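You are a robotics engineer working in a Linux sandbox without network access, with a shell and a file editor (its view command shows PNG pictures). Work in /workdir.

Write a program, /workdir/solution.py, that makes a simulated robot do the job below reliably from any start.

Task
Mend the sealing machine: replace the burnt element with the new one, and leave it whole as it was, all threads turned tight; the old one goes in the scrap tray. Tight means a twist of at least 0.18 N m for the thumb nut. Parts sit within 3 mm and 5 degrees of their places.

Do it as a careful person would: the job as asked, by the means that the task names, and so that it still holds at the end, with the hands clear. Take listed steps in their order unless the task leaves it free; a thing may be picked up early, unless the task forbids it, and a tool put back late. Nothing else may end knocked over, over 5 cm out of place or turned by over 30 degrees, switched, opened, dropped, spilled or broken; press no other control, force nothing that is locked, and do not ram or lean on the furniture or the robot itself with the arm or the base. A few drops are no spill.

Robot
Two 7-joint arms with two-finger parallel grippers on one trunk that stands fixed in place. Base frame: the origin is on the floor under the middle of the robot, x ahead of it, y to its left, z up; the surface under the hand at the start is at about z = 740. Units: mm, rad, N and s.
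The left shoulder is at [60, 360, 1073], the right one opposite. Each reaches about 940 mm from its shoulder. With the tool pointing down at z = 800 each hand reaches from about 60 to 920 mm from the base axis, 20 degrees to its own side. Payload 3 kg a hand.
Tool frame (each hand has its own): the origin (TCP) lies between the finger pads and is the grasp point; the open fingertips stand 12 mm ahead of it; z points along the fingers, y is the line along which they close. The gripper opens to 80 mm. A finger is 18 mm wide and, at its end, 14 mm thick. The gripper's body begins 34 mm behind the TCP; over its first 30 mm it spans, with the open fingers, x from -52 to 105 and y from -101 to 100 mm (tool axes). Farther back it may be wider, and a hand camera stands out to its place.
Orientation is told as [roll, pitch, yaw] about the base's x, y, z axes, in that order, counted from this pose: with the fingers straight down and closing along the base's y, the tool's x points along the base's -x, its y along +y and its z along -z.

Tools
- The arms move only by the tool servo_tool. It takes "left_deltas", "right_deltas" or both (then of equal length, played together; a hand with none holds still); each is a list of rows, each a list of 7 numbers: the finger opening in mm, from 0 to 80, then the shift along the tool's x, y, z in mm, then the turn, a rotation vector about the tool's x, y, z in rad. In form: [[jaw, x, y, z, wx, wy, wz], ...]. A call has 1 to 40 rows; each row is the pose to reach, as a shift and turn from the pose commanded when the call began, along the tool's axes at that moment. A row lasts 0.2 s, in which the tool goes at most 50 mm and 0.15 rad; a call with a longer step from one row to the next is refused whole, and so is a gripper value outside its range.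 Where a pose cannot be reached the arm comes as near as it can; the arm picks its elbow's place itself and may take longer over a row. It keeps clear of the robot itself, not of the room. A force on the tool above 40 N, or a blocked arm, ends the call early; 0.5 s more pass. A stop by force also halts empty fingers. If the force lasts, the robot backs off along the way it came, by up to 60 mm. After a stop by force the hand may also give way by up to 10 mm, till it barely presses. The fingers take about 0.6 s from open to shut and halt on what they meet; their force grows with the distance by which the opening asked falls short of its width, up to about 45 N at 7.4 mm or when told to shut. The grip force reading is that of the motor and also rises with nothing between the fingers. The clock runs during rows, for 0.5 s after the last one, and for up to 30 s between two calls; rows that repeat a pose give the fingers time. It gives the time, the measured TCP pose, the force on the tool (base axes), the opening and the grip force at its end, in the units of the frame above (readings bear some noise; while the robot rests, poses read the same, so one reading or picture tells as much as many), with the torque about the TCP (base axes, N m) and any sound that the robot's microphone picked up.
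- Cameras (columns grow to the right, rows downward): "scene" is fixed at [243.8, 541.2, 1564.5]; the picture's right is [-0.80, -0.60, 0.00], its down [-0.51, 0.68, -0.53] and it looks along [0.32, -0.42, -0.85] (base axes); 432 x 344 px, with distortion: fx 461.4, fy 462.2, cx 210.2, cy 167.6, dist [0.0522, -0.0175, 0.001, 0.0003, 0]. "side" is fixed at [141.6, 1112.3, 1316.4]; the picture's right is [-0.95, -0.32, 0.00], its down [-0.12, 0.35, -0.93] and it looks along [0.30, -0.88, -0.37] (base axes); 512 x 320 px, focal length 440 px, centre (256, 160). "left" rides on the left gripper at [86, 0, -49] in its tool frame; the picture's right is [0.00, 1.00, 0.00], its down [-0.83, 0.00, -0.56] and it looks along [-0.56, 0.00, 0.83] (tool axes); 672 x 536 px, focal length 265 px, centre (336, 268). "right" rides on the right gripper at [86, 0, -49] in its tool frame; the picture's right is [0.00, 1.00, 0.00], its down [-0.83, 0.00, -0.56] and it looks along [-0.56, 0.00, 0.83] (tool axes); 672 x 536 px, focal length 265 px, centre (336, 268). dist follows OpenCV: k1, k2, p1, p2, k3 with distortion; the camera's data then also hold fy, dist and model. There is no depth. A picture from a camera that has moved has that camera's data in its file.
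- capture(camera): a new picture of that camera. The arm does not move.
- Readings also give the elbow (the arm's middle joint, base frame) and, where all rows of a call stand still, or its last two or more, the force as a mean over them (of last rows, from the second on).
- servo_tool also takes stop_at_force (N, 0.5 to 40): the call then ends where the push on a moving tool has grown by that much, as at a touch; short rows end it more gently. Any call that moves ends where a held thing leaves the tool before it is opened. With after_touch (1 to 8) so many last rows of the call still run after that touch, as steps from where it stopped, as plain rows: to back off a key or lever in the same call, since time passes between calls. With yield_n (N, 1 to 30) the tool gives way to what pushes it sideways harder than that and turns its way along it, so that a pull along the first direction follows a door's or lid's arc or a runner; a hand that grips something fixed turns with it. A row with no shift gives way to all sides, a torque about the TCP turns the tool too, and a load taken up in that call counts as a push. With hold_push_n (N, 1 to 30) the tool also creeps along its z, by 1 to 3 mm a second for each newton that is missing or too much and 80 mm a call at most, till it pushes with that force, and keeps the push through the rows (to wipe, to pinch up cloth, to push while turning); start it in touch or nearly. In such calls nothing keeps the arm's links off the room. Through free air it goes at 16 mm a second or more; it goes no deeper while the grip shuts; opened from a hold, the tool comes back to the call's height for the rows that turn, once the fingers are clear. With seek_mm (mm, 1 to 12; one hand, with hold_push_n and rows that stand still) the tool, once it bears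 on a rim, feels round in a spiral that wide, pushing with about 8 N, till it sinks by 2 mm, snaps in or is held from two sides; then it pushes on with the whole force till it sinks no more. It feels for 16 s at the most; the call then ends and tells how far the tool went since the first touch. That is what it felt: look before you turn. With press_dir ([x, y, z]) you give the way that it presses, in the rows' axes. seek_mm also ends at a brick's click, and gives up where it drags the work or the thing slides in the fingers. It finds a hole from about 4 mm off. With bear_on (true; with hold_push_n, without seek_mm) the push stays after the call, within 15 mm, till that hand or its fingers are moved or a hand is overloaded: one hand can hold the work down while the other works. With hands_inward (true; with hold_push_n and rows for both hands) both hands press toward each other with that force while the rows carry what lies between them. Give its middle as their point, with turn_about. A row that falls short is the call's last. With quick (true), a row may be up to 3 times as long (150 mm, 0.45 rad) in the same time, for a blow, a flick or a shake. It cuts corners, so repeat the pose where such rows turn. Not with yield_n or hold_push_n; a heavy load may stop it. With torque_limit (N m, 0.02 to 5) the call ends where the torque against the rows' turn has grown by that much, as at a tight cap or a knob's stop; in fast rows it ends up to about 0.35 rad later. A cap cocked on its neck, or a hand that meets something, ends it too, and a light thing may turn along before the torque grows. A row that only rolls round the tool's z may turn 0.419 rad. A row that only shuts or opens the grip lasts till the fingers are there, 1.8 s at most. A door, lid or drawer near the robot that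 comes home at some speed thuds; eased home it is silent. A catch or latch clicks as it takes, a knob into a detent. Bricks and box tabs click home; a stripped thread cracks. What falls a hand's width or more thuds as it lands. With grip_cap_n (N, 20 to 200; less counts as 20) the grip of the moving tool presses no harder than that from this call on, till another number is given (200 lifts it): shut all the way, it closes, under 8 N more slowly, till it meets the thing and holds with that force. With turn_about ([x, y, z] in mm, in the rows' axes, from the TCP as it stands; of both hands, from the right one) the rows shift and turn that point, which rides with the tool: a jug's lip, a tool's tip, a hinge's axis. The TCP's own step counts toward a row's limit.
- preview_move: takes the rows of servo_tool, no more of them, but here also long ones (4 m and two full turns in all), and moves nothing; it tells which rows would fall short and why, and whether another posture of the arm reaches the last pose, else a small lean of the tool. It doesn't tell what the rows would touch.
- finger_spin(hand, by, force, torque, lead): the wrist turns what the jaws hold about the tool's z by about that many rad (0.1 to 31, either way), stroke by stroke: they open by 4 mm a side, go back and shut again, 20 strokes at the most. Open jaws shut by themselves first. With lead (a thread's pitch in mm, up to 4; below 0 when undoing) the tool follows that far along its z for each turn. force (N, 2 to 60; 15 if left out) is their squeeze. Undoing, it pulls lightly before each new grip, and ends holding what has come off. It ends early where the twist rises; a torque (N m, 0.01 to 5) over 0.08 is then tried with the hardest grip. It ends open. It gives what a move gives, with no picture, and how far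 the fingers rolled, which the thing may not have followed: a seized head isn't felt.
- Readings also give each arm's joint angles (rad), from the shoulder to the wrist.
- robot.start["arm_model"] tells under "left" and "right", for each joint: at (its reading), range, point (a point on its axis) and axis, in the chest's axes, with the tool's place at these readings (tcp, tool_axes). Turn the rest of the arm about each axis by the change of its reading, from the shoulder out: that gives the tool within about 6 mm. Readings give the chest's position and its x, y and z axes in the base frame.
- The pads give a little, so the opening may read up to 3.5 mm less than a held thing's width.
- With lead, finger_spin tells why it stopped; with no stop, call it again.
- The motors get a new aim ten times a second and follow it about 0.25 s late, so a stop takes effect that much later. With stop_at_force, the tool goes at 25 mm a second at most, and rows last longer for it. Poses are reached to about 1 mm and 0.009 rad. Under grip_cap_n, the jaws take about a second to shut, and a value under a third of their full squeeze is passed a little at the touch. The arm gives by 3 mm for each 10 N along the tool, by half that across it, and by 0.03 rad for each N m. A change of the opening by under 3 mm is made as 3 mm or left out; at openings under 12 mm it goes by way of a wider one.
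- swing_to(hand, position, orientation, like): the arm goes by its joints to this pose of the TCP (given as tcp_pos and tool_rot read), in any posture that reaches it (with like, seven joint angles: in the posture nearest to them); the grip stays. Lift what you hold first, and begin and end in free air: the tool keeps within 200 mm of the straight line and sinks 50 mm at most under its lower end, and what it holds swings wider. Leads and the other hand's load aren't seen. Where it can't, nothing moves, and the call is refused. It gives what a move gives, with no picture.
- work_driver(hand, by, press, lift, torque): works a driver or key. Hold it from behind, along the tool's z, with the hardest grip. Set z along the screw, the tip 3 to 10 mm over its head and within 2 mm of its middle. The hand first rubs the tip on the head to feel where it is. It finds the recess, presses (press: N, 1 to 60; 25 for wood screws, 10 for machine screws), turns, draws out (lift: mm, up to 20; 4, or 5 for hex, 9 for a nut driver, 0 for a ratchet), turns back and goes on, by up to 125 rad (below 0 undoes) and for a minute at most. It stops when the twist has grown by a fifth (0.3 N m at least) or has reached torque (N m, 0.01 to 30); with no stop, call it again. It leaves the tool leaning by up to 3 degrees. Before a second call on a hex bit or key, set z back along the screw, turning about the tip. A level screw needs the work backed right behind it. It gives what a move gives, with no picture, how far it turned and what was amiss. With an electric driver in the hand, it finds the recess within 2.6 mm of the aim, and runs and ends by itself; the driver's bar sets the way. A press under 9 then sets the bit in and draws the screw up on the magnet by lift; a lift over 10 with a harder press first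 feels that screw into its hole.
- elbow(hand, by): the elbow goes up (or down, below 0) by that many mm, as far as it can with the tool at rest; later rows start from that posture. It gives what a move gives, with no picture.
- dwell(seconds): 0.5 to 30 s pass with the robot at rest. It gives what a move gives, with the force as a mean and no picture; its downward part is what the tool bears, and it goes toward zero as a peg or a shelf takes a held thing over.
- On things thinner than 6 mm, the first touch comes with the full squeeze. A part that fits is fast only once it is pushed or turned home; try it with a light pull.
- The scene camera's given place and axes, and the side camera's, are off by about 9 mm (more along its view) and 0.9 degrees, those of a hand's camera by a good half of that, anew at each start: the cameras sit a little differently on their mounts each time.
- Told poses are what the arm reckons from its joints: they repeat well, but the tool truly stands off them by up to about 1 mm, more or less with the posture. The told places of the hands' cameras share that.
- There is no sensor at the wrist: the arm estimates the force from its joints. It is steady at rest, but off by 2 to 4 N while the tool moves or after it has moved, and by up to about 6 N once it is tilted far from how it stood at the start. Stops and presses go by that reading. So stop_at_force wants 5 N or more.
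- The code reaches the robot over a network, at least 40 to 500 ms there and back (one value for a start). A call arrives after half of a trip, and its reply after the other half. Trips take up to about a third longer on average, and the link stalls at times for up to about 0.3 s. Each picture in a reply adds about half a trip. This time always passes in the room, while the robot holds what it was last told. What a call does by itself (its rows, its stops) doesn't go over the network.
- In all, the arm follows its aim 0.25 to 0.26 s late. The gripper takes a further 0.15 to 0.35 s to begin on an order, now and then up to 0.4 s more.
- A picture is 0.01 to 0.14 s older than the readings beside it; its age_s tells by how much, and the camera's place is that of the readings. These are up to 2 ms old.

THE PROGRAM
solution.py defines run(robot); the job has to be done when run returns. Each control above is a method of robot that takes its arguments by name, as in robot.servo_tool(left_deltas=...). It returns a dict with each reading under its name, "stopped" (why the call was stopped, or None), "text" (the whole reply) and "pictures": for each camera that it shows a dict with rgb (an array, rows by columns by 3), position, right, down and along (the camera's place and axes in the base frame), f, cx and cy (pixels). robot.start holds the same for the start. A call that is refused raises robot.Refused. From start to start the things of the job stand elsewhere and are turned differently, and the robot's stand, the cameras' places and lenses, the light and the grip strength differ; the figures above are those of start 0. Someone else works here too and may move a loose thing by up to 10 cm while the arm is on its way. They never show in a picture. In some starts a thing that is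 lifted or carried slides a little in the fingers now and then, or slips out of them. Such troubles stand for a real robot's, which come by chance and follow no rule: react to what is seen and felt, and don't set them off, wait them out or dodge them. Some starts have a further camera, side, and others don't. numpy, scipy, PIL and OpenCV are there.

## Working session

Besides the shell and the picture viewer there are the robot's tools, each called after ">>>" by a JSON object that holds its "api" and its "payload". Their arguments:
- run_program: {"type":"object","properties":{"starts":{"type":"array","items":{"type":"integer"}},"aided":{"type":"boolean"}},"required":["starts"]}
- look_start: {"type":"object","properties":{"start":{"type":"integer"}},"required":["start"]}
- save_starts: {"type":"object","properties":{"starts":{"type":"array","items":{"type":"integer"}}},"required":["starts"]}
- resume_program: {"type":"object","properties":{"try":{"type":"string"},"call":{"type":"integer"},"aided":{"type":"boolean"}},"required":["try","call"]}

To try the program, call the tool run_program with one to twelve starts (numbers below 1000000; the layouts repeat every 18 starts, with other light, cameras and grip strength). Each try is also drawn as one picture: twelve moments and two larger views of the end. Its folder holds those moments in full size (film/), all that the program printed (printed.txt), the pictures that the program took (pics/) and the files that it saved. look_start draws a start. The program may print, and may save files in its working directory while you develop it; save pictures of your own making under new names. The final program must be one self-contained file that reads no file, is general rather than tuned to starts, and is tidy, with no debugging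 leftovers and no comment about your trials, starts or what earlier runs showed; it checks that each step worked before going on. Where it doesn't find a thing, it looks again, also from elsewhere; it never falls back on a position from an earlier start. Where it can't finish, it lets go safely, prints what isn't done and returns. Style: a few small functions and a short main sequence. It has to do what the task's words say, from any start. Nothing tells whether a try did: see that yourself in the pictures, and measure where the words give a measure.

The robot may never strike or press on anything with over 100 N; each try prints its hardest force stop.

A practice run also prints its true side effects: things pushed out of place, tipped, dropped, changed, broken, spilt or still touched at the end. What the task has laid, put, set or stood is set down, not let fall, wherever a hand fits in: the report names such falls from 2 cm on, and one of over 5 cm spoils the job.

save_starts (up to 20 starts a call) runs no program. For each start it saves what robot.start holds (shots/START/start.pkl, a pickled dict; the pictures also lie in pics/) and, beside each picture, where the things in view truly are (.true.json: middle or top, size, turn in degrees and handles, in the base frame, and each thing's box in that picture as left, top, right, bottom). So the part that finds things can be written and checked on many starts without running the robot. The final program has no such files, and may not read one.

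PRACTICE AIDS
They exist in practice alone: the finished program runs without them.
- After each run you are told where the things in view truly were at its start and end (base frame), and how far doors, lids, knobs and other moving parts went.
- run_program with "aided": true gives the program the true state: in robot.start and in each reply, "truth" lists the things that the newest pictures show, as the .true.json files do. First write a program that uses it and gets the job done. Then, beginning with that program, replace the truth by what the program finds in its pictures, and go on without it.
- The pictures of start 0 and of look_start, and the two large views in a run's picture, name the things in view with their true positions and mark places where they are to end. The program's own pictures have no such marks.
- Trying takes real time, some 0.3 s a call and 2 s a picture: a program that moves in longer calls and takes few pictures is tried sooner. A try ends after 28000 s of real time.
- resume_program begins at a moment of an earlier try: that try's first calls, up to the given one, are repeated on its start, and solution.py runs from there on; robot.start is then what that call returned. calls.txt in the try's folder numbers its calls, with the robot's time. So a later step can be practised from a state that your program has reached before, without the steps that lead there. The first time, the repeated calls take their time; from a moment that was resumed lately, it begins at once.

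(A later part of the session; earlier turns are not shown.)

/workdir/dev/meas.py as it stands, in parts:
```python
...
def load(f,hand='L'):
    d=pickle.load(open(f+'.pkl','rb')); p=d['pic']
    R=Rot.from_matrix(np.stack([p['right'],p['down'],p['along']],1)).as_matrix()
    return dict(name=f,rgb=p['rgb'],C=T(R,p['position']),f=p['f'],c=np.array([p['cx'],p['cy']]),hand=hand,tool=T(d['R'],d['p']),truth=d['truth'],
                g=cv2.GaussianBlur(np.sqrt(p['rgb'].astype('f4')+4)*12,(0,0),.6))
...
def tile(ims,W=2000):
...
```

View /workdir/v.png

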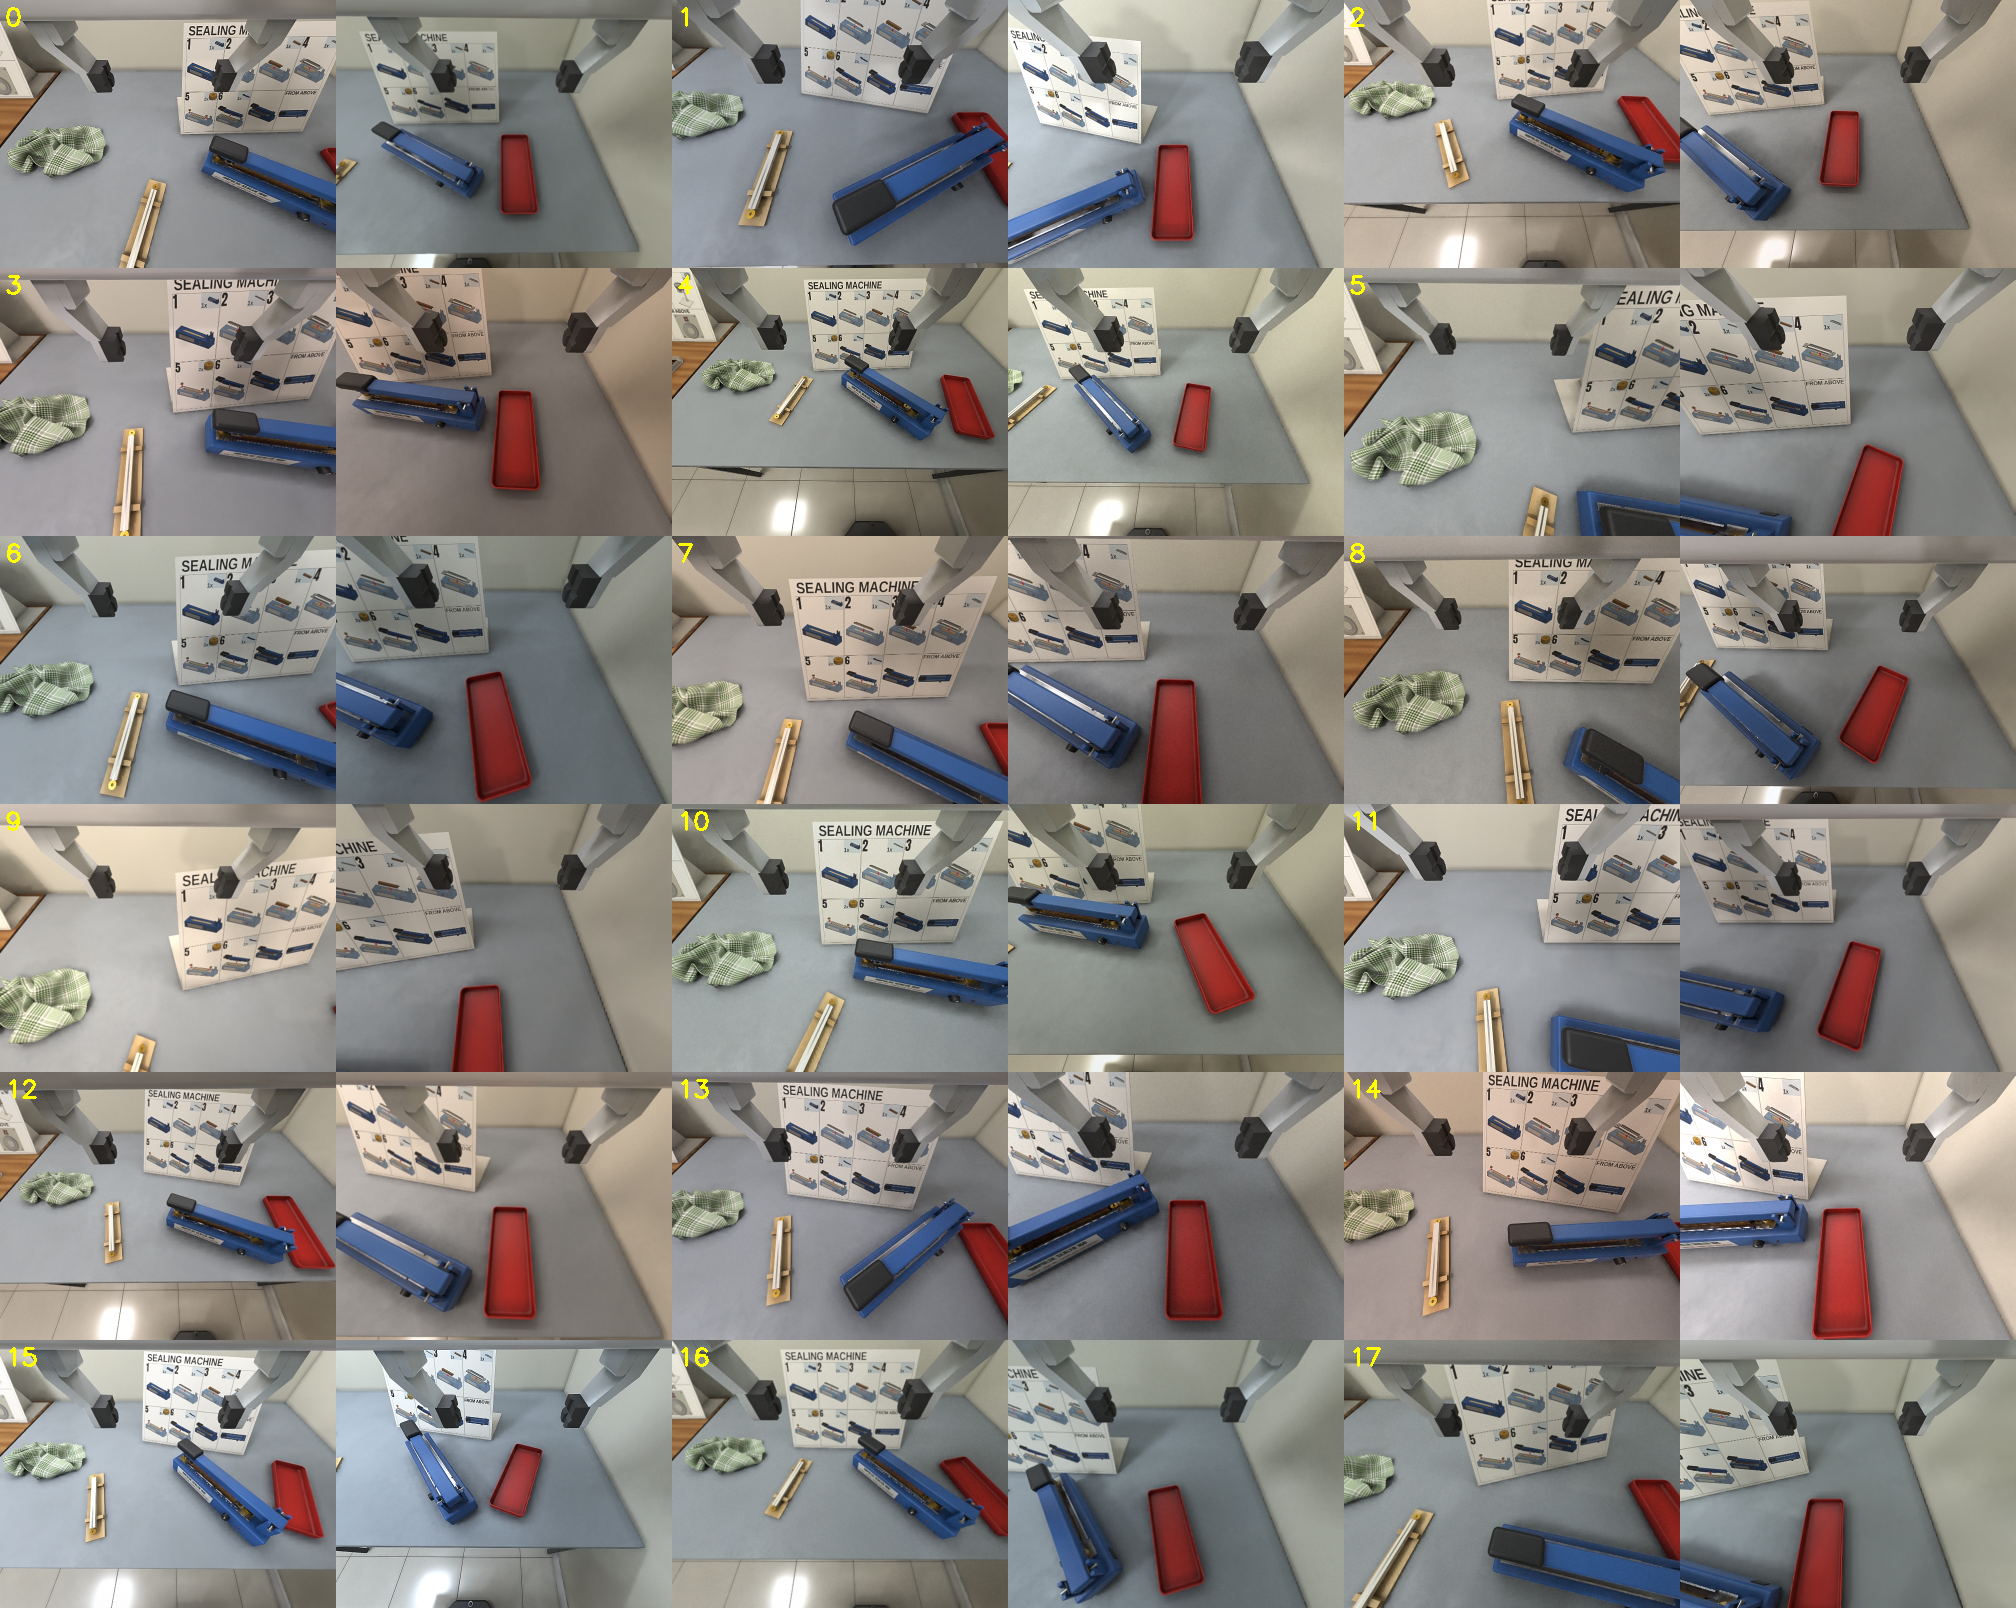

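```bash
cd /workdir; cat dev/e4.py; echo ------; cat dev/e5.py; python3 - <<'E'
import pickle,numpy as np
s=pickle.load(open('shots/0/start.pkl','rb'))
for h in('left','right'):
    m=s['arm_model'][h]
    print(h,[j['range'] for j in m['joints']] if 'joints' in m else m)
print({k:v for k,v in s['pictures']['left'].items() if k!='rgb'})
P=pickle.load(open('dev/P3.pkl','rb'))
print({k:round(float(v),2) for k,v in P.items() if '@' not in k})
E
cat dev/fit3.py | head -60; grep -n "go " runs/009_start0/printed.txt | tail -32 | cut -c1-150
```

```text
def run(robot):
    L=Hand(robot,'left'); R=Hand(robot,'right'); L.jaw=34
    c=W(-117,0,823.5)
    L.go(c+[0,0,70],down(a0+.8));L.go(c+[0,0,30],down(a0-.8)); L.go(c,step=10)
    z=0
    for k in range(28):
        S=np.pi; n=8
        rows=[[0,0,0,0,0,0,0]]+[[0,0,0,-S*i/n/6.283,0,0,-S*i/n] for i in range(1,n+1)]
        o=L.raw(rows); print(k,'t',o['time'],(L.p-L.cp).round(1),L.F,L.T,L.width,extra(o))
        z+=S/6.283
        if L.width<20: break
        if k%2==1:
            o=L.raw([[0,0,0,-3,0,0,0]]*3); print('   pull',(L.p-L.cp).round(1),L.F,L.T)
            o=L.snap(f'd{k}'); nuts(o)
            nz=max(t['centre'][2] for t in things(o,'thumb nut'))
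            if nz>809+z+1.5: print('FREE'); break
            L.raw([[0,0,0,3,0,0,0]])
        o=L.raw([[34,0,0,0,0,0,0]]+[[34,0,0,0,0,0,S*i/n] for i in range(1,n+1)])
------
def setdown(H,p,R,open_):
    p=np.array(p,float); H.go(np.r_[H.cp[:2],900]); H.go(np.r_[p[:2],900],R); H.go(p+[0,0,12]); H.go(p-[0,0,4],step=3,stop_at_force=6); print('touch at',H.p,H.F); H.grip(open_); H.go(H.cp+[0,0,70])
def run(robot):
    L=Hand(robot,'left'); R=Hand(robot,'right'); L.jaw=0
    L.go(L.cp+[0,0,25],step=4); nuts(L.snap('e0'))
    setdown(L,[600,430,760],down(0),40); nuts(L.snap('e1'))
    look(L,[560,430,860],0,.2,'e2')
    L.go([560,400,950],down(0))
    yr=a0+np.pi; c=W(117,0,823.5)+[-.5,-.5,0]
    R.go(c+[0,0,130],down(yr-.6),jaw=34); R.go(c+[0,0,45]); R.snap('e3'); R.go(c,step=5,stop_at_force=8); R.snap('e4')
    S=1.2; d=S/6.283
    for k in range(14):
        rows=[]; N=4 if k<7 else 1
        for j in range(N):
            if k or j: rows+=[[34,0,0,-d*j,0,0,(-S if j else 0)+(S if k else 0)*(j>0)]]+[[34,0,0,-d*j,0,0,(-S if j else 0)+(S if k else 0)*(j>0)+S*i/3] for i in (1,2,3)]
            b=S if k else 0
            rows+=[[0,0,0,-d*j,0,0,b]]+[[0,0,0,-d*(j+i/3),0,0,b-S*i/3] for i in (1,2,3)]
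        o=R.raw(rows); print(k,'t',o['time'],(R.p-R.cp).round(1),R.F,R.T,R.width,extra(o))
        if R.width<20 or o['stopped']: return
        if k>=6:
            z=R.p[2]; R.raw([[0,0,0,-3,0,0,0]]*2); print('   pull rose',R.p[2]-z,R.F)
            if R.p[2]-z>1.6: break
            R.raw([[0,0,0,3,0,0,0]])
    nuts(R.snap('e5'))
    R.go(R.cp+[0,0,25],step=4); nuts(R.snap('e6'))
    setdown(R,[400,-140,760],down(0),40); nuts(R.snap('e7'))
    R.go([450,-350,1000])
left {'at': [0.08186, -0.08133, 0.07994, 2.18306, 0.00768, 1.04039, 0.15882], 'range': [[-2.86234, 2.86234], [-1.72788, 1.72788], [-2.86234, 2.86234], [0.10472, 3.03687], [-2.86234, 2.86234], [-0.57596, 3.12414], [-3.64774, 2.07694]], 'point': [[60.0, 360.0, 0.0], [60.0, 360.0, 0.0], [34.4, 362.1, 315.0], [115.5, 348.8, 321.6], [483.7, 289.6, 198.3], [483.7, 289.6, 198.3], [570.5, 275.8, 91.2]], 'axis': [[0.0, 0.0, -1.0], [0.0818, 0.9966, 0.0], [0.081, -0.0067, -0.9967], [0.1608, 0.987, 0.0065], [-0.8515, 0.1354, 0.5065], [0.157, 0.9876, -0.0001], [0.0008, 0.0, 1.0]], 'slides': [False, False, False, False, False, False, False], 'tcp': [570.4, 275.8, -8.8], 'tool_axes': [[-1.0, -0.0012, 0.0008], [-0.0012, 1.0, 0.0], [-0.0008, 0.0, -1.0]]}
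right {'at': [0.18134, -0.32568, 0.14992, 2.31221, 0.05271, 1.15227, 0.30177], 'range': [[-2.86234, 2.86234], [-1.72788, 1.72788], [-2.86234, 2.86234], [0.10472, 3.03687], [-2.86234, 2.86234], [-0.57596, 3.12414], [-3.64774, 2.07694]], 'point': [[60.0, -360.0, 0.0], [60.0, -360.0, 0.0], [-39.5, -378.2, 299.4], [34.3, -352.2, 325.5], [400.0, -233.6, 244.7], [400.0, -233.6, 244.7], [483.9, -207.4, 137.7]], 'axis': [[0.0, 0.0, 1.0], [-0.1804, 0.9836, 0.0], [-0.3147, -0.0577, 0.9474], [-0.3176, 0.947, -0.0478], [0.8722, 0.272, -0.4065], [-0.2976, 0.9547, 0.0003], [-0.0002, 0.0002, -1.0]], 'slides': [False, False, False, False, False, False, False], 'tcp': [483.9, -207.4, 37.7], 'tool_axes': [[-1.0, -0.0004, 0.0002], [-0.0004, 1.0, 0.0002], [-0.0002, 0.0002, -1.0]]}
{'position': array([ 484. ,  275.8, 1113.6]), 'right': array([-2.5e-03,  1.0e+00,  6.0e-04]), 'down': array([0.8271, 0.0017, 0.5622]), 'along': array([ 0.5622,  0.0019, -0.8271]), 'f': 264.9, 'cx': 336.0, 'cy': 268.0, 'age_s': 0.026}
{'b0': -144.89, 'b1': 184.64, 'bw': 39.77, 'bz0': 749.38, 'bz1': 798.0, 'br': 4.87, 'nu': 117.0, 'nr': 12.69, 'nh': 3.29, 'cu': 80.0, 'cw': 10.39, 'cz': 12.4, 'cf': 19.05, 'cft': 1.52, 'ci': 8.4, 'fu': 133.0, 'fw': 23.97, 'fz': 2.44, 'fi': 102.38, 'fv': 11.6, 'fh': 3.85, 'gu': 94.9, 'gz': 10.1, 'gi': 21.69, 'k0': 149.27, 'k1': 176.65, 'kv0': 20.02, 'kv1': 25.79, 'kz': 850.78, 'sz': 815.25, 'sr': 3.0, 'su': 102.09, 'sw': 9.13, 'sZ': 798.28, 'pu': 92.03, 'pr': 1.87, 'pz': 806.88, 'eu': 83.88, 'ew': 6.87, 'ez': 8.89, 'er': 7.4, 'eh': 2.5, 'et': 4.22, 'l0': -115.23, 'l1': 35.22, 'lz0': 754.73, 'lz1': 789.15, 'lv': 40.2, 'a0': -125.9, 'a1': 178.37, 'aw': 16.23, 'az0': 824.36, 'az1': 846.23, 'ar': 2.62, 'h0': -151.73, 'h1': -70.68, 'hw': 20.48, 'hz0': 833.78, 'hz1': 856.39, 'hr': 6.71, 'xu':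 162.99, 'xz': 837.86, 'xr': 3.96, 'xw': 29.95, 'Ax': 573.41, 'Ay': 33.9, 'At': -116.44, 'Bx': 573.84, 'By': 32.95, 'Bt': -116.49, 'Jx': 581.37, 'Jy': 32.72, 'Jt': -117.23, 'Nx': 470.53, 'Ny': 330.45, 'Nt': -15.25, 'Fx': 418.99, 'Fy': 561.18, 'Ft': -89.93, 'Cx': 494.93, 'Cy': 560.72, 'Ct': -89.86, 'Ex': 597.53, 'Ey': 428.95, 'Et': 0.0, 'Z': -0.61, 'Lx': -3.87, 'Ly': -0.41, 'Lz': -7.43, 'La': -0.21, 'Lb': 0.48, 'Lc': 1.06}
import sys; sys.path.insert(0,'/workdir/dev')
from meas import *
R='/workdir/runs/'
def ld(run,n,grp,w=80):
    v=load(R+run+'_start0/'+n); v['grp']=grp; v['w']=w; v['id']=n; return v
V=[ld('003',f'b{i}','A') for i in range(9)]+[ld('002',f'm{i}','M') for i in range(4)]+[ld('002',f'n{i}','N') for i in range(2)]
V+=[ld('009','f0','F0',64)]+[ld('009',f'g{i}','G',36) for i in range(3)]+[ld('009',f'h{i}','H') for i in range(3)]+[ld('009',f'i{i}','I') for i in range(4)]+[ld('009',f'i{i}','J') for i in (5,6)]
V+=[ld('009',f'f{i}','F',64) for i in (4,5,6)]+[ld('009',f'g{i}','C',40) for i in (6,7,8)]+[ld('008','e2','E',40)]
P=dict(b0=-144.5,b1=184.5,bw=39.8,bz0=749,bz1=798,br=4,nu=117,nr=12.8,nh=3.1,cu=80,cw=10.4,cz=13,cf=19,cft=2,ci=8.4,fu=133,fw=24,fz=3,fi=101,fv=11,fh=4,gu=95,gz=10,gi=22.5,k0=149.5,k1=176.7,kv0=20,kv1=25.8,kz=851,sz=815,sr=2.9,
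 su=100,sw=9,sZ=798.2,pu=92,pr=1.8,pz=806,eu=84,ew=7,ez=8.5,er=7.5,eh=2.7,et=3,l0=-112,l1=28,lz0=756,lz1=788,lv=40.2,
 a0=-125,a1=177.5,aw=16,az0=822,az1=848,ar=2.5,h0=-152.5,h1=-76,hw=20,hz0=831,hz1=857,hr=6,xu=163,xz=837,xr=4,xw=30)
def pose(k,x,y,a): P.update({k+'x':x,k+'y':y,k+'t':a})
pose('A',573.5,34,-116.4); pose('B',574,33,-116.4); pose('J',581.5,31,-117); pose('N',471,330,-15); pose('F',420,561,-90); pose('C',496,560,-90); pose('E',598,429,0)
P['Z']=-1.
for k,x in zip(keys('L'),(-3.9,-.95,-5.7,-.3,.5,1.15)): P[k]=x
for v in V:
    for k in keys('d','@'+v['name']): P[k]=0
def cam(P,v): return v['C']@se(vec(P,'L'))@se(vec(P,'d','@'+v['name']))
def scene(P,v):
    g=lambda *a:[(-P[x[1:]] if x[0]=='-' else P[x]) if isinstance(x,str) else x for x in a]
    def M(k,z=0): return T(Rot.from_euler('z',P[k+'t'],degrees=True).as_matrix(),[P[k+'x'],P[k+'y'],P['Z']+z])
    def rect(a,b,c,d): return [('line',a,b),('line',b,c),('line',c,d),('line',d,a)]
    body=[('box',g('b0','b1','-bw','bw','bz0','bz1'),P['br']),('box',g('k0','k1','kv0','kv1',798,'kz')),('box',g('k0','k1','-kv1','-kv0',798,'kz'))]
    body+=rect(g('l0','-lv','lz0'),g('l1','-lv','lz0'),g('l1','-lv','lz1'),g('l0','-lv','lz1'))
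    bare=rect(g('su','sw','sZ'),g('su','-sw','sZ'),g('-su','-sw','sZ'),g('-su','sw','sZ'))+[('cyl',g(u,0,'sr',798,'sz')) for u in('nu','-nu')]+[('cyl',g(u,0,'pr',798,'pz')) for u in('pu','-pu')]
    nut=lambda u,z:[('cyl',g(u,0,'nr',z,z+12)),('ring',g(u,0,z+12),P['nh'])]
    cover=[('box',g('-cu','cu','-cw','cw','cft','cz')),('box',g('-cu','cu','cw','cf',0,'cft')),('box',g('-cu','cu','-cf','-cw',0,'cft'))]
    frame=[('box',g('fi','fu','-fw','fw',0,'fz')),('box',g('-fu','-fi','-fw','fw',0,'fz')),('box',g('-fi','fi','fv','fw',0,'fz')),('box',g('-fi','fi','-fw','-fv',0,'fz')),
        ('box',g('-gu','gu','gi','fw','fz','gz')),('box',g('-gu','gu','-fw','-gi','fz','gz')),('ring',g('nu',0,'fz'),P['fh']),('ring',g('-nu',0,'fz'),P['fh'])]
    elem=[('box',g('-eu','eu','-ew','ew',0,'ez'))]+[x for u in('pu','-pu') for x in (('cyl',g(u,0,'er',0,'et')),('ring',g(u,0,'et'),P['eh']))]
    arm=[('box',g('a0','a1','-aw','aw','az0','az1'),P['ar']),('box',g('h0','h1','-hw','hw','hz0','hz1'),P['hr']),('ycyl',g('xu','xz','xr','-xw','xw'))]
    k=v['grp']
    if k=='A': return [(M('A'),body+nut('nu',803)+nut('-nu',803)),(M('A',798),cover+elem),(M('A',800),frame)]
    if k=='M': return [(M('A'),body+arm+nut('nu',803)+nut('-nu',803)),(M('A',798),cover),(M('A',800),frame)]
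    if k=='F0': return [(M('B'),body),(M('B',798),cover+elem),(M('B',800),frame)]
    if k=='G': return [(M('B'),body+bare),(M('B',798),cover+elem)]
    if k=='H': return [(M('B'),body+bare),(M('B',798),elem)]
    if k=='I': return [(M('B'),body+bare)]
    if k=='J': return [(M('J'),body+bare)]
    if k=='N': return [(M('N',756),elem)]
    if k=='F': return [(M('F',740),frame)]
    if k=='C': return [(M('C',740),cover)]
    if k=='E': return [(M('E',740),nut(0,0))]
F=Fit(V,P,scene,cam)
def show(ids,z=2.5,out='/workdir/v.png'): cv2.imwrite(out,tile([F.draw(v,z=z) for i in ids for v in V if v['id']==i]))
base=keys('L')+[k+a for k in 'ABJNFCE' for a in 'xyt' if k+a!='Et']+['Z']
dv=[k for k in P if '@' in k]; prior={k:(0,.6) for k in dv}
sh=[k for k in P if k[0].islower() and '@' not in k and k not in('nu','bz1','lv','cu','fu')]
if __name__=='__main__':
    for rng,sig in((6,3),(4,1.5)): print(F.step(base,rng,sig))
    for rng,sig in((4,1.5),(3,1)): print(F.step(base+dv,rng,sig,prior))
    for rng,sig in((10,8),(8,5),(5,2)): print(F.step('l0 l1 lz0 lz1 a0 az0 h1 hz0 hw xu xz'.split(),rng,sig))
    for rng,sig in((5,2),(4,1.5),(3,1),(3,.8),(2,.6),(2,.6),(2,.5)): print(F.step(base+sh+dv,rng,sig,prior))
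    print({k:float(round(v,2)) for k,v in P.items() if '@' not in k})
    pickle.dump(P,open('/workdir/dev/P3.pkl','wb'))
    show(['m1','m2','i6','h2','n1','g7'],2.4)
21:left go [574.   32.3 860. ] err [-0.3 -0.3 -0.9] [ 0.     0.    -0.001] F [-2.1  0.3  2.1] T [ 0.04 -0.35 -0.25] w 36.6 t 331.7
22:left go [574.   32.3 814. ] err [ 0.1 -1.  -0.3] [-0. -0. -0.] F [-1.   2.8  2.2] T [-0.19 -0.07 -0.2 ] w 36.6 t 334.1
24:left go [574.   32.3 839. ] err [ 0.  -0.4 -0.7] [ 0.002 -0.001 -0.   ] F [-1.   0.9  2. ] T [ 0.   -0.22 -0.27] w 20.7 t 338.4
26:left go [574.   32.3 900. ] err [-0.7 -1.2 -1. ] [ 0.002 -0.001 -0.   ] F [-1.3  0.7  2. ] T [-0.03 -0.23 -0.18] w 20.7 t 339.5
27:left go [500. 560. 900.] err [-0.3 -0.7  0.2] [-0.004  0.004  0.002] F [-2.7  0.6  3. ] T [ 0.13 -0.36 -0.21] w 20.7 t 342.8
28:left go [500. 560. 768.] err [-0.3 -0.9 -0.5] [ 0.002  0.002 -0.   ] F [-1.   1.8  1.5] T [-0.1  -0.23 -0.16] w 20.5 t 344.8
30:left go [500. 560. 752.] err [0.2 0.2 4.5] [0.002 0.002 0.002] F [-1.6  0.9  2.5] T [ 0.   -0.06 -0.14] w 20.5 t 346.8
33:left go [500.2 560.2 826.5] err [-0.4 -1.6  0. ] [ 0.    -0.002 -0.   ] F [-0.6  1.2  1.7] T [ 0.1  -0.12 -0.19] w 40.5 t 349.1
35:left go [500. 604. 781.] err [-0.1 -1.1 -0.2] [-0.007  0.    -0.002] F [-0.8  0.2  2.7] T [ 0.13 -0.21 -0.14] w 40.5 t 350.2
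36:left go [506. 560. 781.] err [-0.1 -0.9 -0.5] [-0.    -0.003 -0.002] F [-1.7  1.1  2.2] T [-0.08 -0.17 -0.14] w 40.5 t 353.8
37:left go [450. 400. 950.] err [-1.  -1.  -0.2] [-0.    -0.001 -0.003] F [-2.2  0.6  2.4] T [-0.04 -0.27 -0.33] w 40.5 t 357.4
38:left go [574.   32.3 900. ] err [-2.1 -1.2  0.9] [-0.003 -0.001 -0.003] F [-0.1  2.2  3.4] T [-0.06 -0.07 -0.2 ] w 80.0 t 360.4
39:left go [588.3  62.3 867.8] err [-1.1 -0.6  1.1] [-0.006 -0.005 -0.002] F [-1.2  2.9  2. ] T [-0.24 -0.02 -0.27] w 80.0 t 361.7
40:left go [606.   84.4 851. ] err [-1.5 -0.6  0.8] [-0.005  0.    -0.003] F [-2.   1.7  2.4] T [-0.19 -0.24 -0.26] w 80.0 t 365.2
41:left go [450. 400. 950.] err [-1.4 -0.6 -0.1] [-0.007 -0.007 -0.003] F [-2.6  1.8  2.6] T [ 0.06 -0.4  -0.18] w 80.0 t 367.9
42:right go [574.   32.3 900. ] err [ 1.1 -0.8  0.1] [-0.001 -0.003 -0.003] F [0.3 1.4 0.4] T [-0.33  0.04 -0.05] w 36.1 t 371.4
43:right go [574.   32.3 812.5] err [ 0.2 -0.2 -0.7] [-0.002 -0.004 -0.003] F [0.9 0.5 0.1] T [-0.25 -0.15 -0.1 ] w 36.1 t 376.3
45:right go [574.   32.3 832.5] err [ 0.8  0.  -0.7] [-0.002 -0.004 -0.003] F [ 0.1 -0.5 -1. ] T [-0.04 -0.04 -0.13] w 13.3 t 380.8
47:right go [574.   32.3 900. ] err [-0.1  0.  -0.9] [-0.003 -0.002 -0.003] F [ 0.3  0.4 -0.5] T [-0.12 -0.04 -0.05] w 13.3 t 381.8
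48:right go [ 545. -248.  900.] err [ 0.4  0.6 -0.2] [-0.002  0.005  0.   ] F [0.4 0.5 0.1] T [-0.14  0.16 -0.15] w 13.3 t 384.4
49:right go [ 545. -248.  770.] err [ 1.3 -0.1  0. ] [-0.005 -0.003  0.003] F [-0.3  2.7 -0.5] T [-0.35 -0.06  0.06] w 13.3 t 385.8
51:right go [ 545. -248.  754.] err [0.7 0.1 3.7] [-0.005 -0.002  0.003] F [0.4 0.8 1.3] T [-0.13 -0.1  -0.12] w 13.3 t 387.7
54:right go [ 545.7 -247.9  827.7] err [ 0.1 -0.4 -0.3] [ 0.    -0.001 -0.001] F [ 1.1  0.6 -0.3] T [-0.03  0.21 -0.21] w 30.4 t 390.1
56:right go [ 450. -350. 1000.] err [-0.7 -0.4 -0.3] [ 0.001 -0.003  0.   ] F [1.2 1.2 0. ] T [-0.27  0.   -0.09] w 30.4 t 391.9
57:left go [574.   32.3 900. ] err [-1.9 -0.5 -0.1] [-0.003 -0.001 -0.005] F [-1.4  1.9  1.4] T [-0.2  -0.13 -0.19] w 80.0 t 395.9
58:left go [606.8  99.6 871. ] err [-2.  -1.2  0.7] [-0.006 -0.    -0.002] F [-1.2 -0.2  3.1] T [ 0.01 -0.19 -0.28] w 80.0 t 397.3
59:left go [588.3  62.3 867.8] err [-2.3 -1.9  1.2] [-0.001 -0.002 -0.006] F [-0.8  2.8  2.6] T [-0.49  0.05 -0.33] w 80.0 t 398.7
60:left go [517.4 -81.2 857.8] err [-2.8 -0.3  0. ] [ 0.001 -0.003 -0.003] F [-0.9  1.8  1.7] T [-0.08 -0.15 -0.29] w 80.0 t 400.4
61:left go [526.2 -76.9 871. ] err [-2.4  0.2  4.2] [-0.013  0.002 -0.011] F [-4.8  5.6 10.2] T [-0.47  0.03 -0.47] w 79.8 t 403.9
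62:left go [579.4  30.6 841. ] err [-2.4 -1.1  0.8] [-0.006 -0.    -0.007] F [-2.   1.9  2.1] T [-0.09 -0.36 -0.06] w 80.0 t 405.3
63:left go [623.7 120.3 831. ] err [-1.8 -1.8  0.6] [-0.005  0.001 -0.007] F [-1.4  0.9  1.6] T [ 0.01 -0.25 -0.3 ] w 80.0 t 406.6
64:left go [500. 300. 950.] err [-0.7 -0.4  0.9] [ 0.003 -0.004 -0.003] F [-1.8  0.7  2.2] T [-0.22 -0.29 -0.27] w 80.0 t 409.5
```

```bash
mkdir -p /workdir/src && cd /workdir && cat > dev/g1.py <<'E'
import numpy as np, cv2, pickle
from scipy.spatial.transform import Rotation
FLIP=np.array([-1.,1,-1])
def pose(x=0,y=0,z=0,yaw=0,pitch=0,roll=0):
    m=np.eye(4); m[:3,:3]=Rotation.from_euler('xyz',[roll,pitch,yaw]).as_matrix(); m[:3,3]=x,y,z; return m
def twist(m): return np.r_[m[:3,3],Rotation.from_matrix(m[:3,:3]).as_rotvec()]
inv=np.linalg.inv
class Hand:
    def __init__(s,robot,name,side):
        s.robot,s.name,s.side=robot,name,side; s.jaw=80; s.read(robot.start)
    def read(s,o):
        s.o=o; s.pose=pose(*o[s.name+'_tcp_pos'],*o[s.name+'_tool_rot'][::-1]); return o
    def coords(s,m):
        roll,pitch,yaw=Rotation.from_matrix(m[:3,:3]).as_euler('xyz')
        mid=np.arctan2(m[1,3]-360*s.side,m[0,3]-60)-s.side*np.pi/4
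        return np.r_[m[:3,3],mid+(yaw-mid+np.pi)%(2*np.pi)-np.pi,pitch,roll]
    def move(s,goal,step=45,**kw):
        a,b=s.coords(s.pose),s.coords(goal)
        n=int(max(np.linalg.norm((b-a)[:3])/step,np.linalg.norm((b-a)[3:])/.14))+1
        path=[pose(*c) for c in np.linspace(a,b,n+1)[1:]]
        for k in range(0,n,40):
            rows=[[s.jaw,*(twist(inv(s.pose)@m)*np.tile(FLIP,2)).tolist()] for m in path[k:k+40]]
            o=s.read(s.robot.servo_tool(**{s.name+'_deltas':rows},**kw))
        print(s.name,n,(s.coords(s.pose)-b).round(4),o['time'],o['stopped'])
    def snap(s,name):
        o=s.read(s.robot.capture(camera=s.name)); pic=o['pictures'][s.name]
        pickle.dump({'pic':pic,'truth':o.get('truth'),'pose':s.pose},open(name+'.pkl','wb')); return o
def run(robot):
    H=[Hand(robot,'left',1),Hand(robot,'right',-1)]
    T=list(robot.start['truth'])
    for h in H: h.move(pose(386,340*h.side,1110))
    for h in H: T+=h.snap(h.name+'_s')['truth']
    c=[t for t in T if t['name']=='burnt element' and 'centre' in t] or [t for t in T if t['name']=='clamp frame' and 'centre' in t]
    m=[t for t in T if t['name']=='sealing machine' and 'centre' in t][0]
    a=np.radians(m['yaw']); a=a if np.sin(a)<0 else a+np.pi
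    x,y=c[0]['centre'][:2]
    for h in H:
        for k in range(3):
            h.move(pose(x,y,925,a+np.pi/2-h.side*k*np.pi/2)); h.snap(f'{h.name}_c{k}')
        for i in range(5): h.move(pose(x,y,925,a+np.pi/2-h.side*np.pi))
        h.move(pose(386,340*h.side,1110))
E
cp dev/g1.py solution.py
```

```text
(no output)
```

>>> {"api": "run_program", "payload": {"starts": [1,2,3,4,5,6], "aided": true}}

```text
start 1: the program crashed; ended at 4 s after 3 calls; force stops 0; side effects: none; picture: runs/010_start1/film.png
truly, at the start (base frame, mm): sealing machine middle [467.0, -80.0, 795.0], turned -66.0 degrees; new element middle [507.0, 235.0, 760.0], turned -3.0 degrees; tape cover middle [464.0, -60.0, 804.0], turned -66.0 degrees; clamp frame middle [464.0, -60.0, 805.0], turned -66.0 degrees; press arm middle [469.0, -71.0, 834.0], turned -66.0 degrees; thumb nut middle [417.0, 47.0, 809.0], turned -66.0 degrees; thumb nut middle [512.0, -166.0, 809.0], turned -66.0 degrees; burnt element middle [464.0, -60.0, 802.0], turned -66.0 degrees; scrap tray top [544.0, -316.0, 744.0], turned 90.0 degrees; spares rest middle [507.0, 235.0, 748.0], turned -93.0 degrees; scrap tray middle [544.0, -316.0, 752.0], turned -90.0 degrees; leaflet middle [824.0, -21.0, 873.0], turned -103.0 degrees
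truly, at the end (base frame, mm): sealing machine middle [467.0, -80.0, 795.0], turned -66.0 degrees; new element middle [507.0, 235.0, 760.0], turned -3.0 degrees; tape cover middle [464.0, -60.0, 804.0], turned -66.0 degrees; clamp frame middle [464.0, -60.0, 805.0], turned -66.0 degrees; press arm middle [469.0, -71.0, 834.0], turned -66.0 degrees; thumb nut middle [417.0, 47.0, 809.0], turned -66.0 degrees; thumb nut middle [512.0, -166.0, 809.0], turned -66.0 degrees; burnt element middle [464.0, -60.0, 802.0], turned -66.0 degrees; scrap tray top [544.0, -316.0, 744.0], turned 90.0 degrees; scrap tray middle [544.0, -316.0, 752.0], turned -90.0 degrees; spares rest middle [507.0, 235.0, 748.0], turned -93.0 degrees
left 7 [-0.5    0.2   -0.8   -0.002 -0.003 -0.005] 2.1 None
right 4 [-0.2    0.    -0.8    0.    -0.002  0.002] 3.6 None
Traceback (most recent call last):
  File "solution.py", line 32, in run
    for h in H: T+=h.snap(h.name+'_s')['truth']
                   ~~~~~~^^^^^^^^^^^^^
  File "solution.py", line 26, in snap
    o=s.read(s.robot.capture(camera=s.name)); pic=o['pictures'][s.name]
  File "solution.py", line 12, in read
    s.o=o; s.pose=pose(*o[s.name+'_tcp_pos'],*o[s.name+'_tool_rot'][::-1]); return o
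                        ~^^^^^^^^^^^^^^^^^^^
KeyError: 'left_tcp_pos'

start 2: the program crashed; ended at 4 s after 3 calls; force stops 0; side effects: none; picture: runs/010_start2/film.png
truly, at the start (base frame, mm): sealing machine middle [572.0, 37.0, 795.0], turned -122.0 degrees; new element middle [579.0, 363.0, 760.0], turned 27.0 degrees; tape cover middle [587.0, 51.0, 804.0], turned -122.0 degrees; clamp frame middle [587.0, 51.0, 805.0], turned -122.0 degrees; press arm middle [581.0, 40.0, 834.0], turned -122.0 degrees; thumb nut middle [649.0, 150.0, 809.0], turned -122.0 degrees; thumb nut middle [526.0, -48.0, 809.0], turned -122.0 degrees; burnt element middle [587.0, 51.0, 802.0], turned -122.0 degrees; scrap tray top [656.0, -251.0, 744.0], turned 87.0 degrees; scrap tray middle [656.0, -251.0, 752.0], turned -93.0 degrees; spares rest middle [579.0, 363.0, 748.0], turned -63.0 degrees
truly, at the end (base frame, mm): sealing machine middle [572.0, 37.0, 795.0], turned -122.0 degrees; new element middle [579.0, 363.0, 760.0], turned 27.0 degrees; tape cover middle [587.0, 51.0, 804.0], turned -122.0 degrees; clamp frame middle [587.0, 51.0, 805.0], turned -122.0 degrees; press arm middle [581.0, 40.0, 834.0], turned -122.0 degrees; thumb nut middle [649.0, 150.0, 809.0], turned -122.0 degrees; thumb nut middle [526.0, -48.0, 809.0], turned -122.0 degrees; burnt element middle [587.0, 51.0, 802.0], turned -122.0 degrees; scrap tray top [656.0, -251.0, 744.0], turned 87.0 degrees; spares rest middle [579.0, 363.0, 748.0], turned -63.0 degrees
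left 5 [-0.1   -0.6   -0.7    0.    -0.002 -0.003] 1.7 None
right 4 [ 0.4    0.1   -0.5    0.002 -0.005 -0.   ] 3.2 None
Traceback (most recent call last):
  File "solution.py", line 32, in run
    for h in H: T+=h.snap(h.name+'_s')['truth']
                   ~~~~~~^^^^^^^^^^^^^
  File "solution.py", line 26, in snap
    o=s.read(s.robot.capture(camera=s.name)); pic=o['pictures'][s.name]
  File "solution.py", line 12, in read
    s.o=o; s.pose=pose(*o[s.name+'_tcp_pos'],*o[s.name+'_tool_rot'][::-1]); return o
                        ~^^^^^^^^^^^^^^^^^^^
KeyError: 'left_tcp_pos'

start 3: the program crashed; ended at 4 s after 3 calls; force stops 0; side effects: none; picture: runs/010_start3/film.png
truly, at the start (base frame, mm): sealing machine middle [601.0, 2.0, 795.0], turned -99.0 degrees; new element middle [547.0, 340.0, 760.0], turned 4.0 degrees; tape cover middle [610.0, 21.0, 804.0], turned -99.0 degrees; clamp frame middle [610.0, 21.0, 805.0], turned -99.0 degrees; press arm middle [608.0, 8.0, 834.0], turned -99.0 degrees; thumb nut middle [628.0, 137.0, 809.0], turned -99.0 degrees; thumb nut middle [592.0, -94.0, 809.0], turned -99.0 degrees; burnt element middle [610.0, 21.0, 802.0], turned -99.0 degrees; scrap tray top [542.0, -248.0, 744.0], turned 88.0 degrees; scrap tray middle [542.0, -248.0, 752.0], turned -92.0 degrees; spares rest middle [547.0, 340.0, 748.0], turned -86.0 degrees; leaflet middle [823.0, 44.0, 873.0], turned -84.0 degrees
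truly, at the end (base frame, mm): sealing machine middle [601.0, 2.0, 795.0], turned -99.0 degrees; new element middle [547.0, 340.0, 760.0], turned 4.0 degrees; tape cover middle [610.0, 21.0, 804.0], turned -99.0 degrees; clamp frame middle [610.0, 21.0, 805.0], turned -99.0 degrees; press arm middle [608.0, 8.0, 834.0], turned -99.0 degrees; thumb nut middle [628.0, 137.0, 809.0], turned -99.0 degrees; thumb nut middle [592.0, -94.0, 809.0], turned -99.0 degrees; burnt element middle [610.0, 21.0, 802.0], turned -99.0 degrees; scrap tray top [542.0, -248.0, 744.0], turned 88.0 degrees; spares rest middle [547.0, 340.0, 748.0], turned -86.0 degrees; scrap tray middle [542.0, -248.0, 752.0], turned -92.0 degrees
left 6 [-0.2    0.1   -0.4    0.002 -0.003 -0.003] 1.9 None
right 4 [-0.4    0.3   -0.1    0.001 -0.003  0.003] 3.5 None
Traceback (most recent call last):
  File "solution.py", line 32, in run
    for h in H: T+=h.snap(h.name+'_s')['truth']
                   ~~~~~~^^^^^^^^^^^^^
  File "solution.py", line 26, in snap
    o=s.read(s.robot.capture(camera=s.name)); pic=o['pictures'][s.name]
  File "solution.py", line 12, in read
    s.o=o; s.pose=pose(*o[s.name+'_tcp_pos'],*o[s.name+'_tool_rot'][::-1]); return o
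                        ~^^^^^^^^^^^^^^^^^^^
KeyError: 'left_tcp_pos'

start 4: the program crashed; ended at 4 s after 3 calls; force stops 0; side effects: none; picture: runs/010_start4/film.png
truly, at the start (base frame, mm): sealing machine middle [648.0, 54.0, 795.0], turned -133.0 degrees; new element middle [670.0, 373.0, 760.0], turned -21.0 degrees; tape cover middle [666.0, 65.0, 804.0], turned -133.0 degrees; clamp frame middle [666.0, 65.0, 805.0], turned -133.0 degrees; press arm middle [657.0, 55.0, 834.0], turned -133.0 degrees; thumb nut middle [746.0, 151.0, 809.0], turned -133.0 degrees; thumb nut middle [587.0, -21.0, 809.0], turned -133.0 degrees; burnt element middle [666.0, 65.0, 802.0], turned -133.0 degrees; scrap tray top [650.0, -236.0, 744.0], turned 78.0 degrees; scrap tray middle [650.0, -236.0, 752.0], turned -102.0 degrees; spares rest middle [670.0, 373.0, 748.0], turned -111.0 degrees
truly, at the end (base frame, mm): sealing machine middle [648.0, 54.0, 795.0], turned -133.0 degrees; new element middle [670.0, 373.0, 760.0], turned -21.0 degrees; tape cover middle [666.0, 65.0, 804.0], turned -133.0 degrees; clamp frame middle [666.0, 65.0, 805.0], turned -133.0 degrees; press arm middle [657.0, 55.0, 834.0], turned -133.0 degrees; thumb nut middle [746.0, 151.0, 809.0], turned -133.0 degrees; thumb nut middle [587.0, -21.0, 809.0], turned -133.0 degrees; burnt element middle [666.0, 65.0, 802.0], turned -133.0 degrees; scrap tray top [650.0, -236.0, 744.0], turned 78.0 degrees
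left 4 [ 0.4   -0.2   -0.7    0.002 -0.001 -0.002] 1.5 None
right 5 [-0.7    0.2    0.3    0.002 -0.004  0.002] 3.4 None
Traceback (most recent call last):
  File "solution.py", line 32, in run
    for h in H: T+=h.snap(h.name+'_s')['truth']
                   ~~~~~~^^^^^^^^^^^^^
  File "solution.py", line 26, in snap
    o=s.read(s.robot.capture(camera=s.name)); pic=o['pictures'][s.name]
  File "solution.py", line 12, in read
    s.o=o; s.pose=pose(*o[s.name+'_tcp_pos'],*o[s.name+'_tool_rot'][::-1]); return o
                        ~^^^^^^^^^^^^^^^^^^^
KeyError: 'left_tcp_pos'

start 5: the program crashed; ended at 4 s after 3 calls; force stops 0; side effects: none; picture: runs/010_start5/film.png
truly, at the start (base frame, mm): sealing machine middle [416.0, 94.0, 795.0], turned -98.0 degrees; new element middle [379.0, 352.0, 760.0], turned -20.0 degrees; tape cover middle [424.0, 113.0, 804.0], turned -98.0 degrees; clamp frame middle [424.0, 113.0, 805.0], turned -98.0 degrees; press arm middle [423.0, 101.0, 834.0], turned -98.0 degrees; thumb nut middle [440.0, 229.0, 809.0], turned -98.0 degrees; thumb nut middle [408.0, -2.0, 809.0], turned -98.0 degrees; burnt element middle [424.0, 113.0, 802.0], turned -98.0 degrees; scrap tray top [450.0, -226.0, 744.0], turned 67.0 degrees; scrap tray middle [450.0, -226.0, 752.0], turned -113.0 degrees; spares rest middle [379.0, 352.0, 748.0], turned -110.0 degrees; tea towel middle [574.0, 620.0, 763.0], its own corners [[636.0, 722.0, 774.0], [522.0, 703.0, 741.0], [567.0, 572.0, 798.0], [670.0, 556.0, 745.0]], 26% lying open; leaflet middle [723.0, 24.0, 873.0], turned -85.0 degrees
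truly, at the end (base frame, mm): sealing machine middle [416.0, 94.0, 795.0], turned -98.0 degrees; new element middle [379.0, 352.0, 760.0], turned -20.0 degrees; tape cover middle [424.0, 113.0, 804.0], turned -98.0 degrees; clamp frame middle [424.0, 113.0, 805.0], turned -98.0 degrees; press arm middle [423.0, 101.0, 834.0], turned -98.0 degrees; thumb nut middle [440.0, 229.0, 809.0], turned -98.0 degrees; thumb nut middle [408.0, -2.0, 809.0], turned -98.0 degrees; burnt element middle [424.0, 113.0, 802.0], turned -98.0 degrees; scrap tray top [450.0, -226.0, 744.0], turned 67.0 degrees; spares rest middle [379.0, 352.0, 748.0], turned -110.0 degrees; scrap tray middle [450.0, -226.0, 752.0], turned -113.0 degrees
left 5 [ 0.3   -0.1   -0.9    0.002 -0.004  0.002] 1.7 None
right 6 [-0.6    0.2   -0.7    0.002 -0.003  0.002] 3.5 None
Traceback (most recent call last):
  File "solution.py", line 32, in run
    for h in H: T+=h.snap(h.name+'_s')['truth']
                   ~~~~~~^^^^^^^^^^^^^
  File "solution.py", line 26, in snap
    o=s.read(s.robot.capture(camera=s.name)); pic=o['pictures'][s.name]
  File "solution.py", line 12, in read
    s.o=o; s.pose=pose(*o[s.name+'_tcp_pos'],*o[s.name+'_tool_rot'][::-1]); return o
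                        ~^^^^^^^^^^^^^^^^^^^
KeyError: 'left_tcp_pos'

start 6: the program crashed; ended at 4 s after 3 calls; force stops 0; side effects: none; picture: runs/010_start6/film.png
truly, at the start (base frame, mm): sealing machine middle [585.0, -12.0, 795.0], turned -109.0 degrees; new element middle [599.0, 244.0, 760.0], turned -8.0 degrees; tape cover middle [597.0, 5.0, 804.0], turned -109.0 degrees; clamp frame middle [597.0, 5.0, 805.0], turned -109.0 degrees; press arm middle [593.0, -8.0, 834.0], turned -109.0 degrees; thumb nut middle [636.0, 115.0, 809.0], turned -109.0 degrees; thumb nut middle [558.0, -106.0, 809.0], turned -109.0 degrees; burnt element middle [597.0, 5.0, 802.0], turned -109.0 degrees; scrap tray top [552.0, -324.0, 744.0], turned 104.0 degrees; scrap tray middle [552.0, -324.0, 752.0], turned -76.0 degrees; spares rest middle [599.0, 244.0, 748.0], turned -98.0 degrees; leaflet middle [845.0, -84.0, 873.0], turned -85.0 degrees
truly, at the end (base frame, mm): sealing machine middle [585.0, -12.0, 795.0], turned -109.0 degrees; new element middle [599.0, 244.0, 760.0], turned -8.0 degrees; tape cover middle [597.0, 5.0, 804.0], turned -109.0 degrees; clamp frame middle [597.0, 5.0, 805.0], turned -109.0 degrees; press arm middle [593.0, -8.0, 834.0], turned -109.0 degrees; thumb nut middle [636.0, 115.0, 809.0], turned -109.0 degrees; thumb nut middle [558.0, -106.0, 809.0], turned -109.0 degrees; burnt element middle [597.0, 5.0, 802.0], turned -109.0 degrees; scrap tray top [552.0, -324.0, 744.0], turned 104.0 degrees; scrap tray middle [552.0, -324.0, 752.0], turned -76.0 degrees; spares rest middle [599.0, 244.0, 748.0], turned -98.0 degrees
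left 8 [-0.5   -0.5   -0.6   -0.004 -0.002 -0.007] 2.2 None
right 5 [ 0.     0.4   -0.5    0.002 -0.005 -0.   ] 3.9 None
Traceback (most recent call last):
  File "solution.py", line 32, in run
    for h in H: T+=h.snap(h.name+'_s')['truth']
                   ~~~~~~^^^^^^^^^^^^^
  File "solution.py", line 26, in snap
    o=s.read(s.robot.capture(camera=s.name)); pic=o['pictures'][s.name]
  File "solution.py", line 12, in read
    s.o=o; s.pose=pose(*o[s.name+'_tcp_pos'],*o[s.name+'_tool_rot'][::-1]); return o
                        ~^^^^^^^^^^^^^^^^^^^
KeyError: 'left_tcp_pos'
```

```bash
ls /workdir/runs
```

```text
002_start0
003_start0
004_start0
005_start0
006_start0
007_start0
008_start0
009_start0
010_start1
010_start2
010_start3
010_start4
010_start5
010_start6
```

```bash
cd /workdir; sed -i 's/o=s.read(s.robot.capture(camera=s.name))/o=s.robot.capture(camera=s.name)/' dev/g1.py; sed -i "s/        print(s.name,n,(s.coords(s.pose)-b).round(4),o\['time'\],o\['stopped'\])/        print(s.name,n,(s.coords(s.pose)-b).round(4),o['time'],o['stopped'],file=open('log.txt','a'))/" dev/g1.py; cp dev/g1.py solution.py
```

```text
(no output)
```

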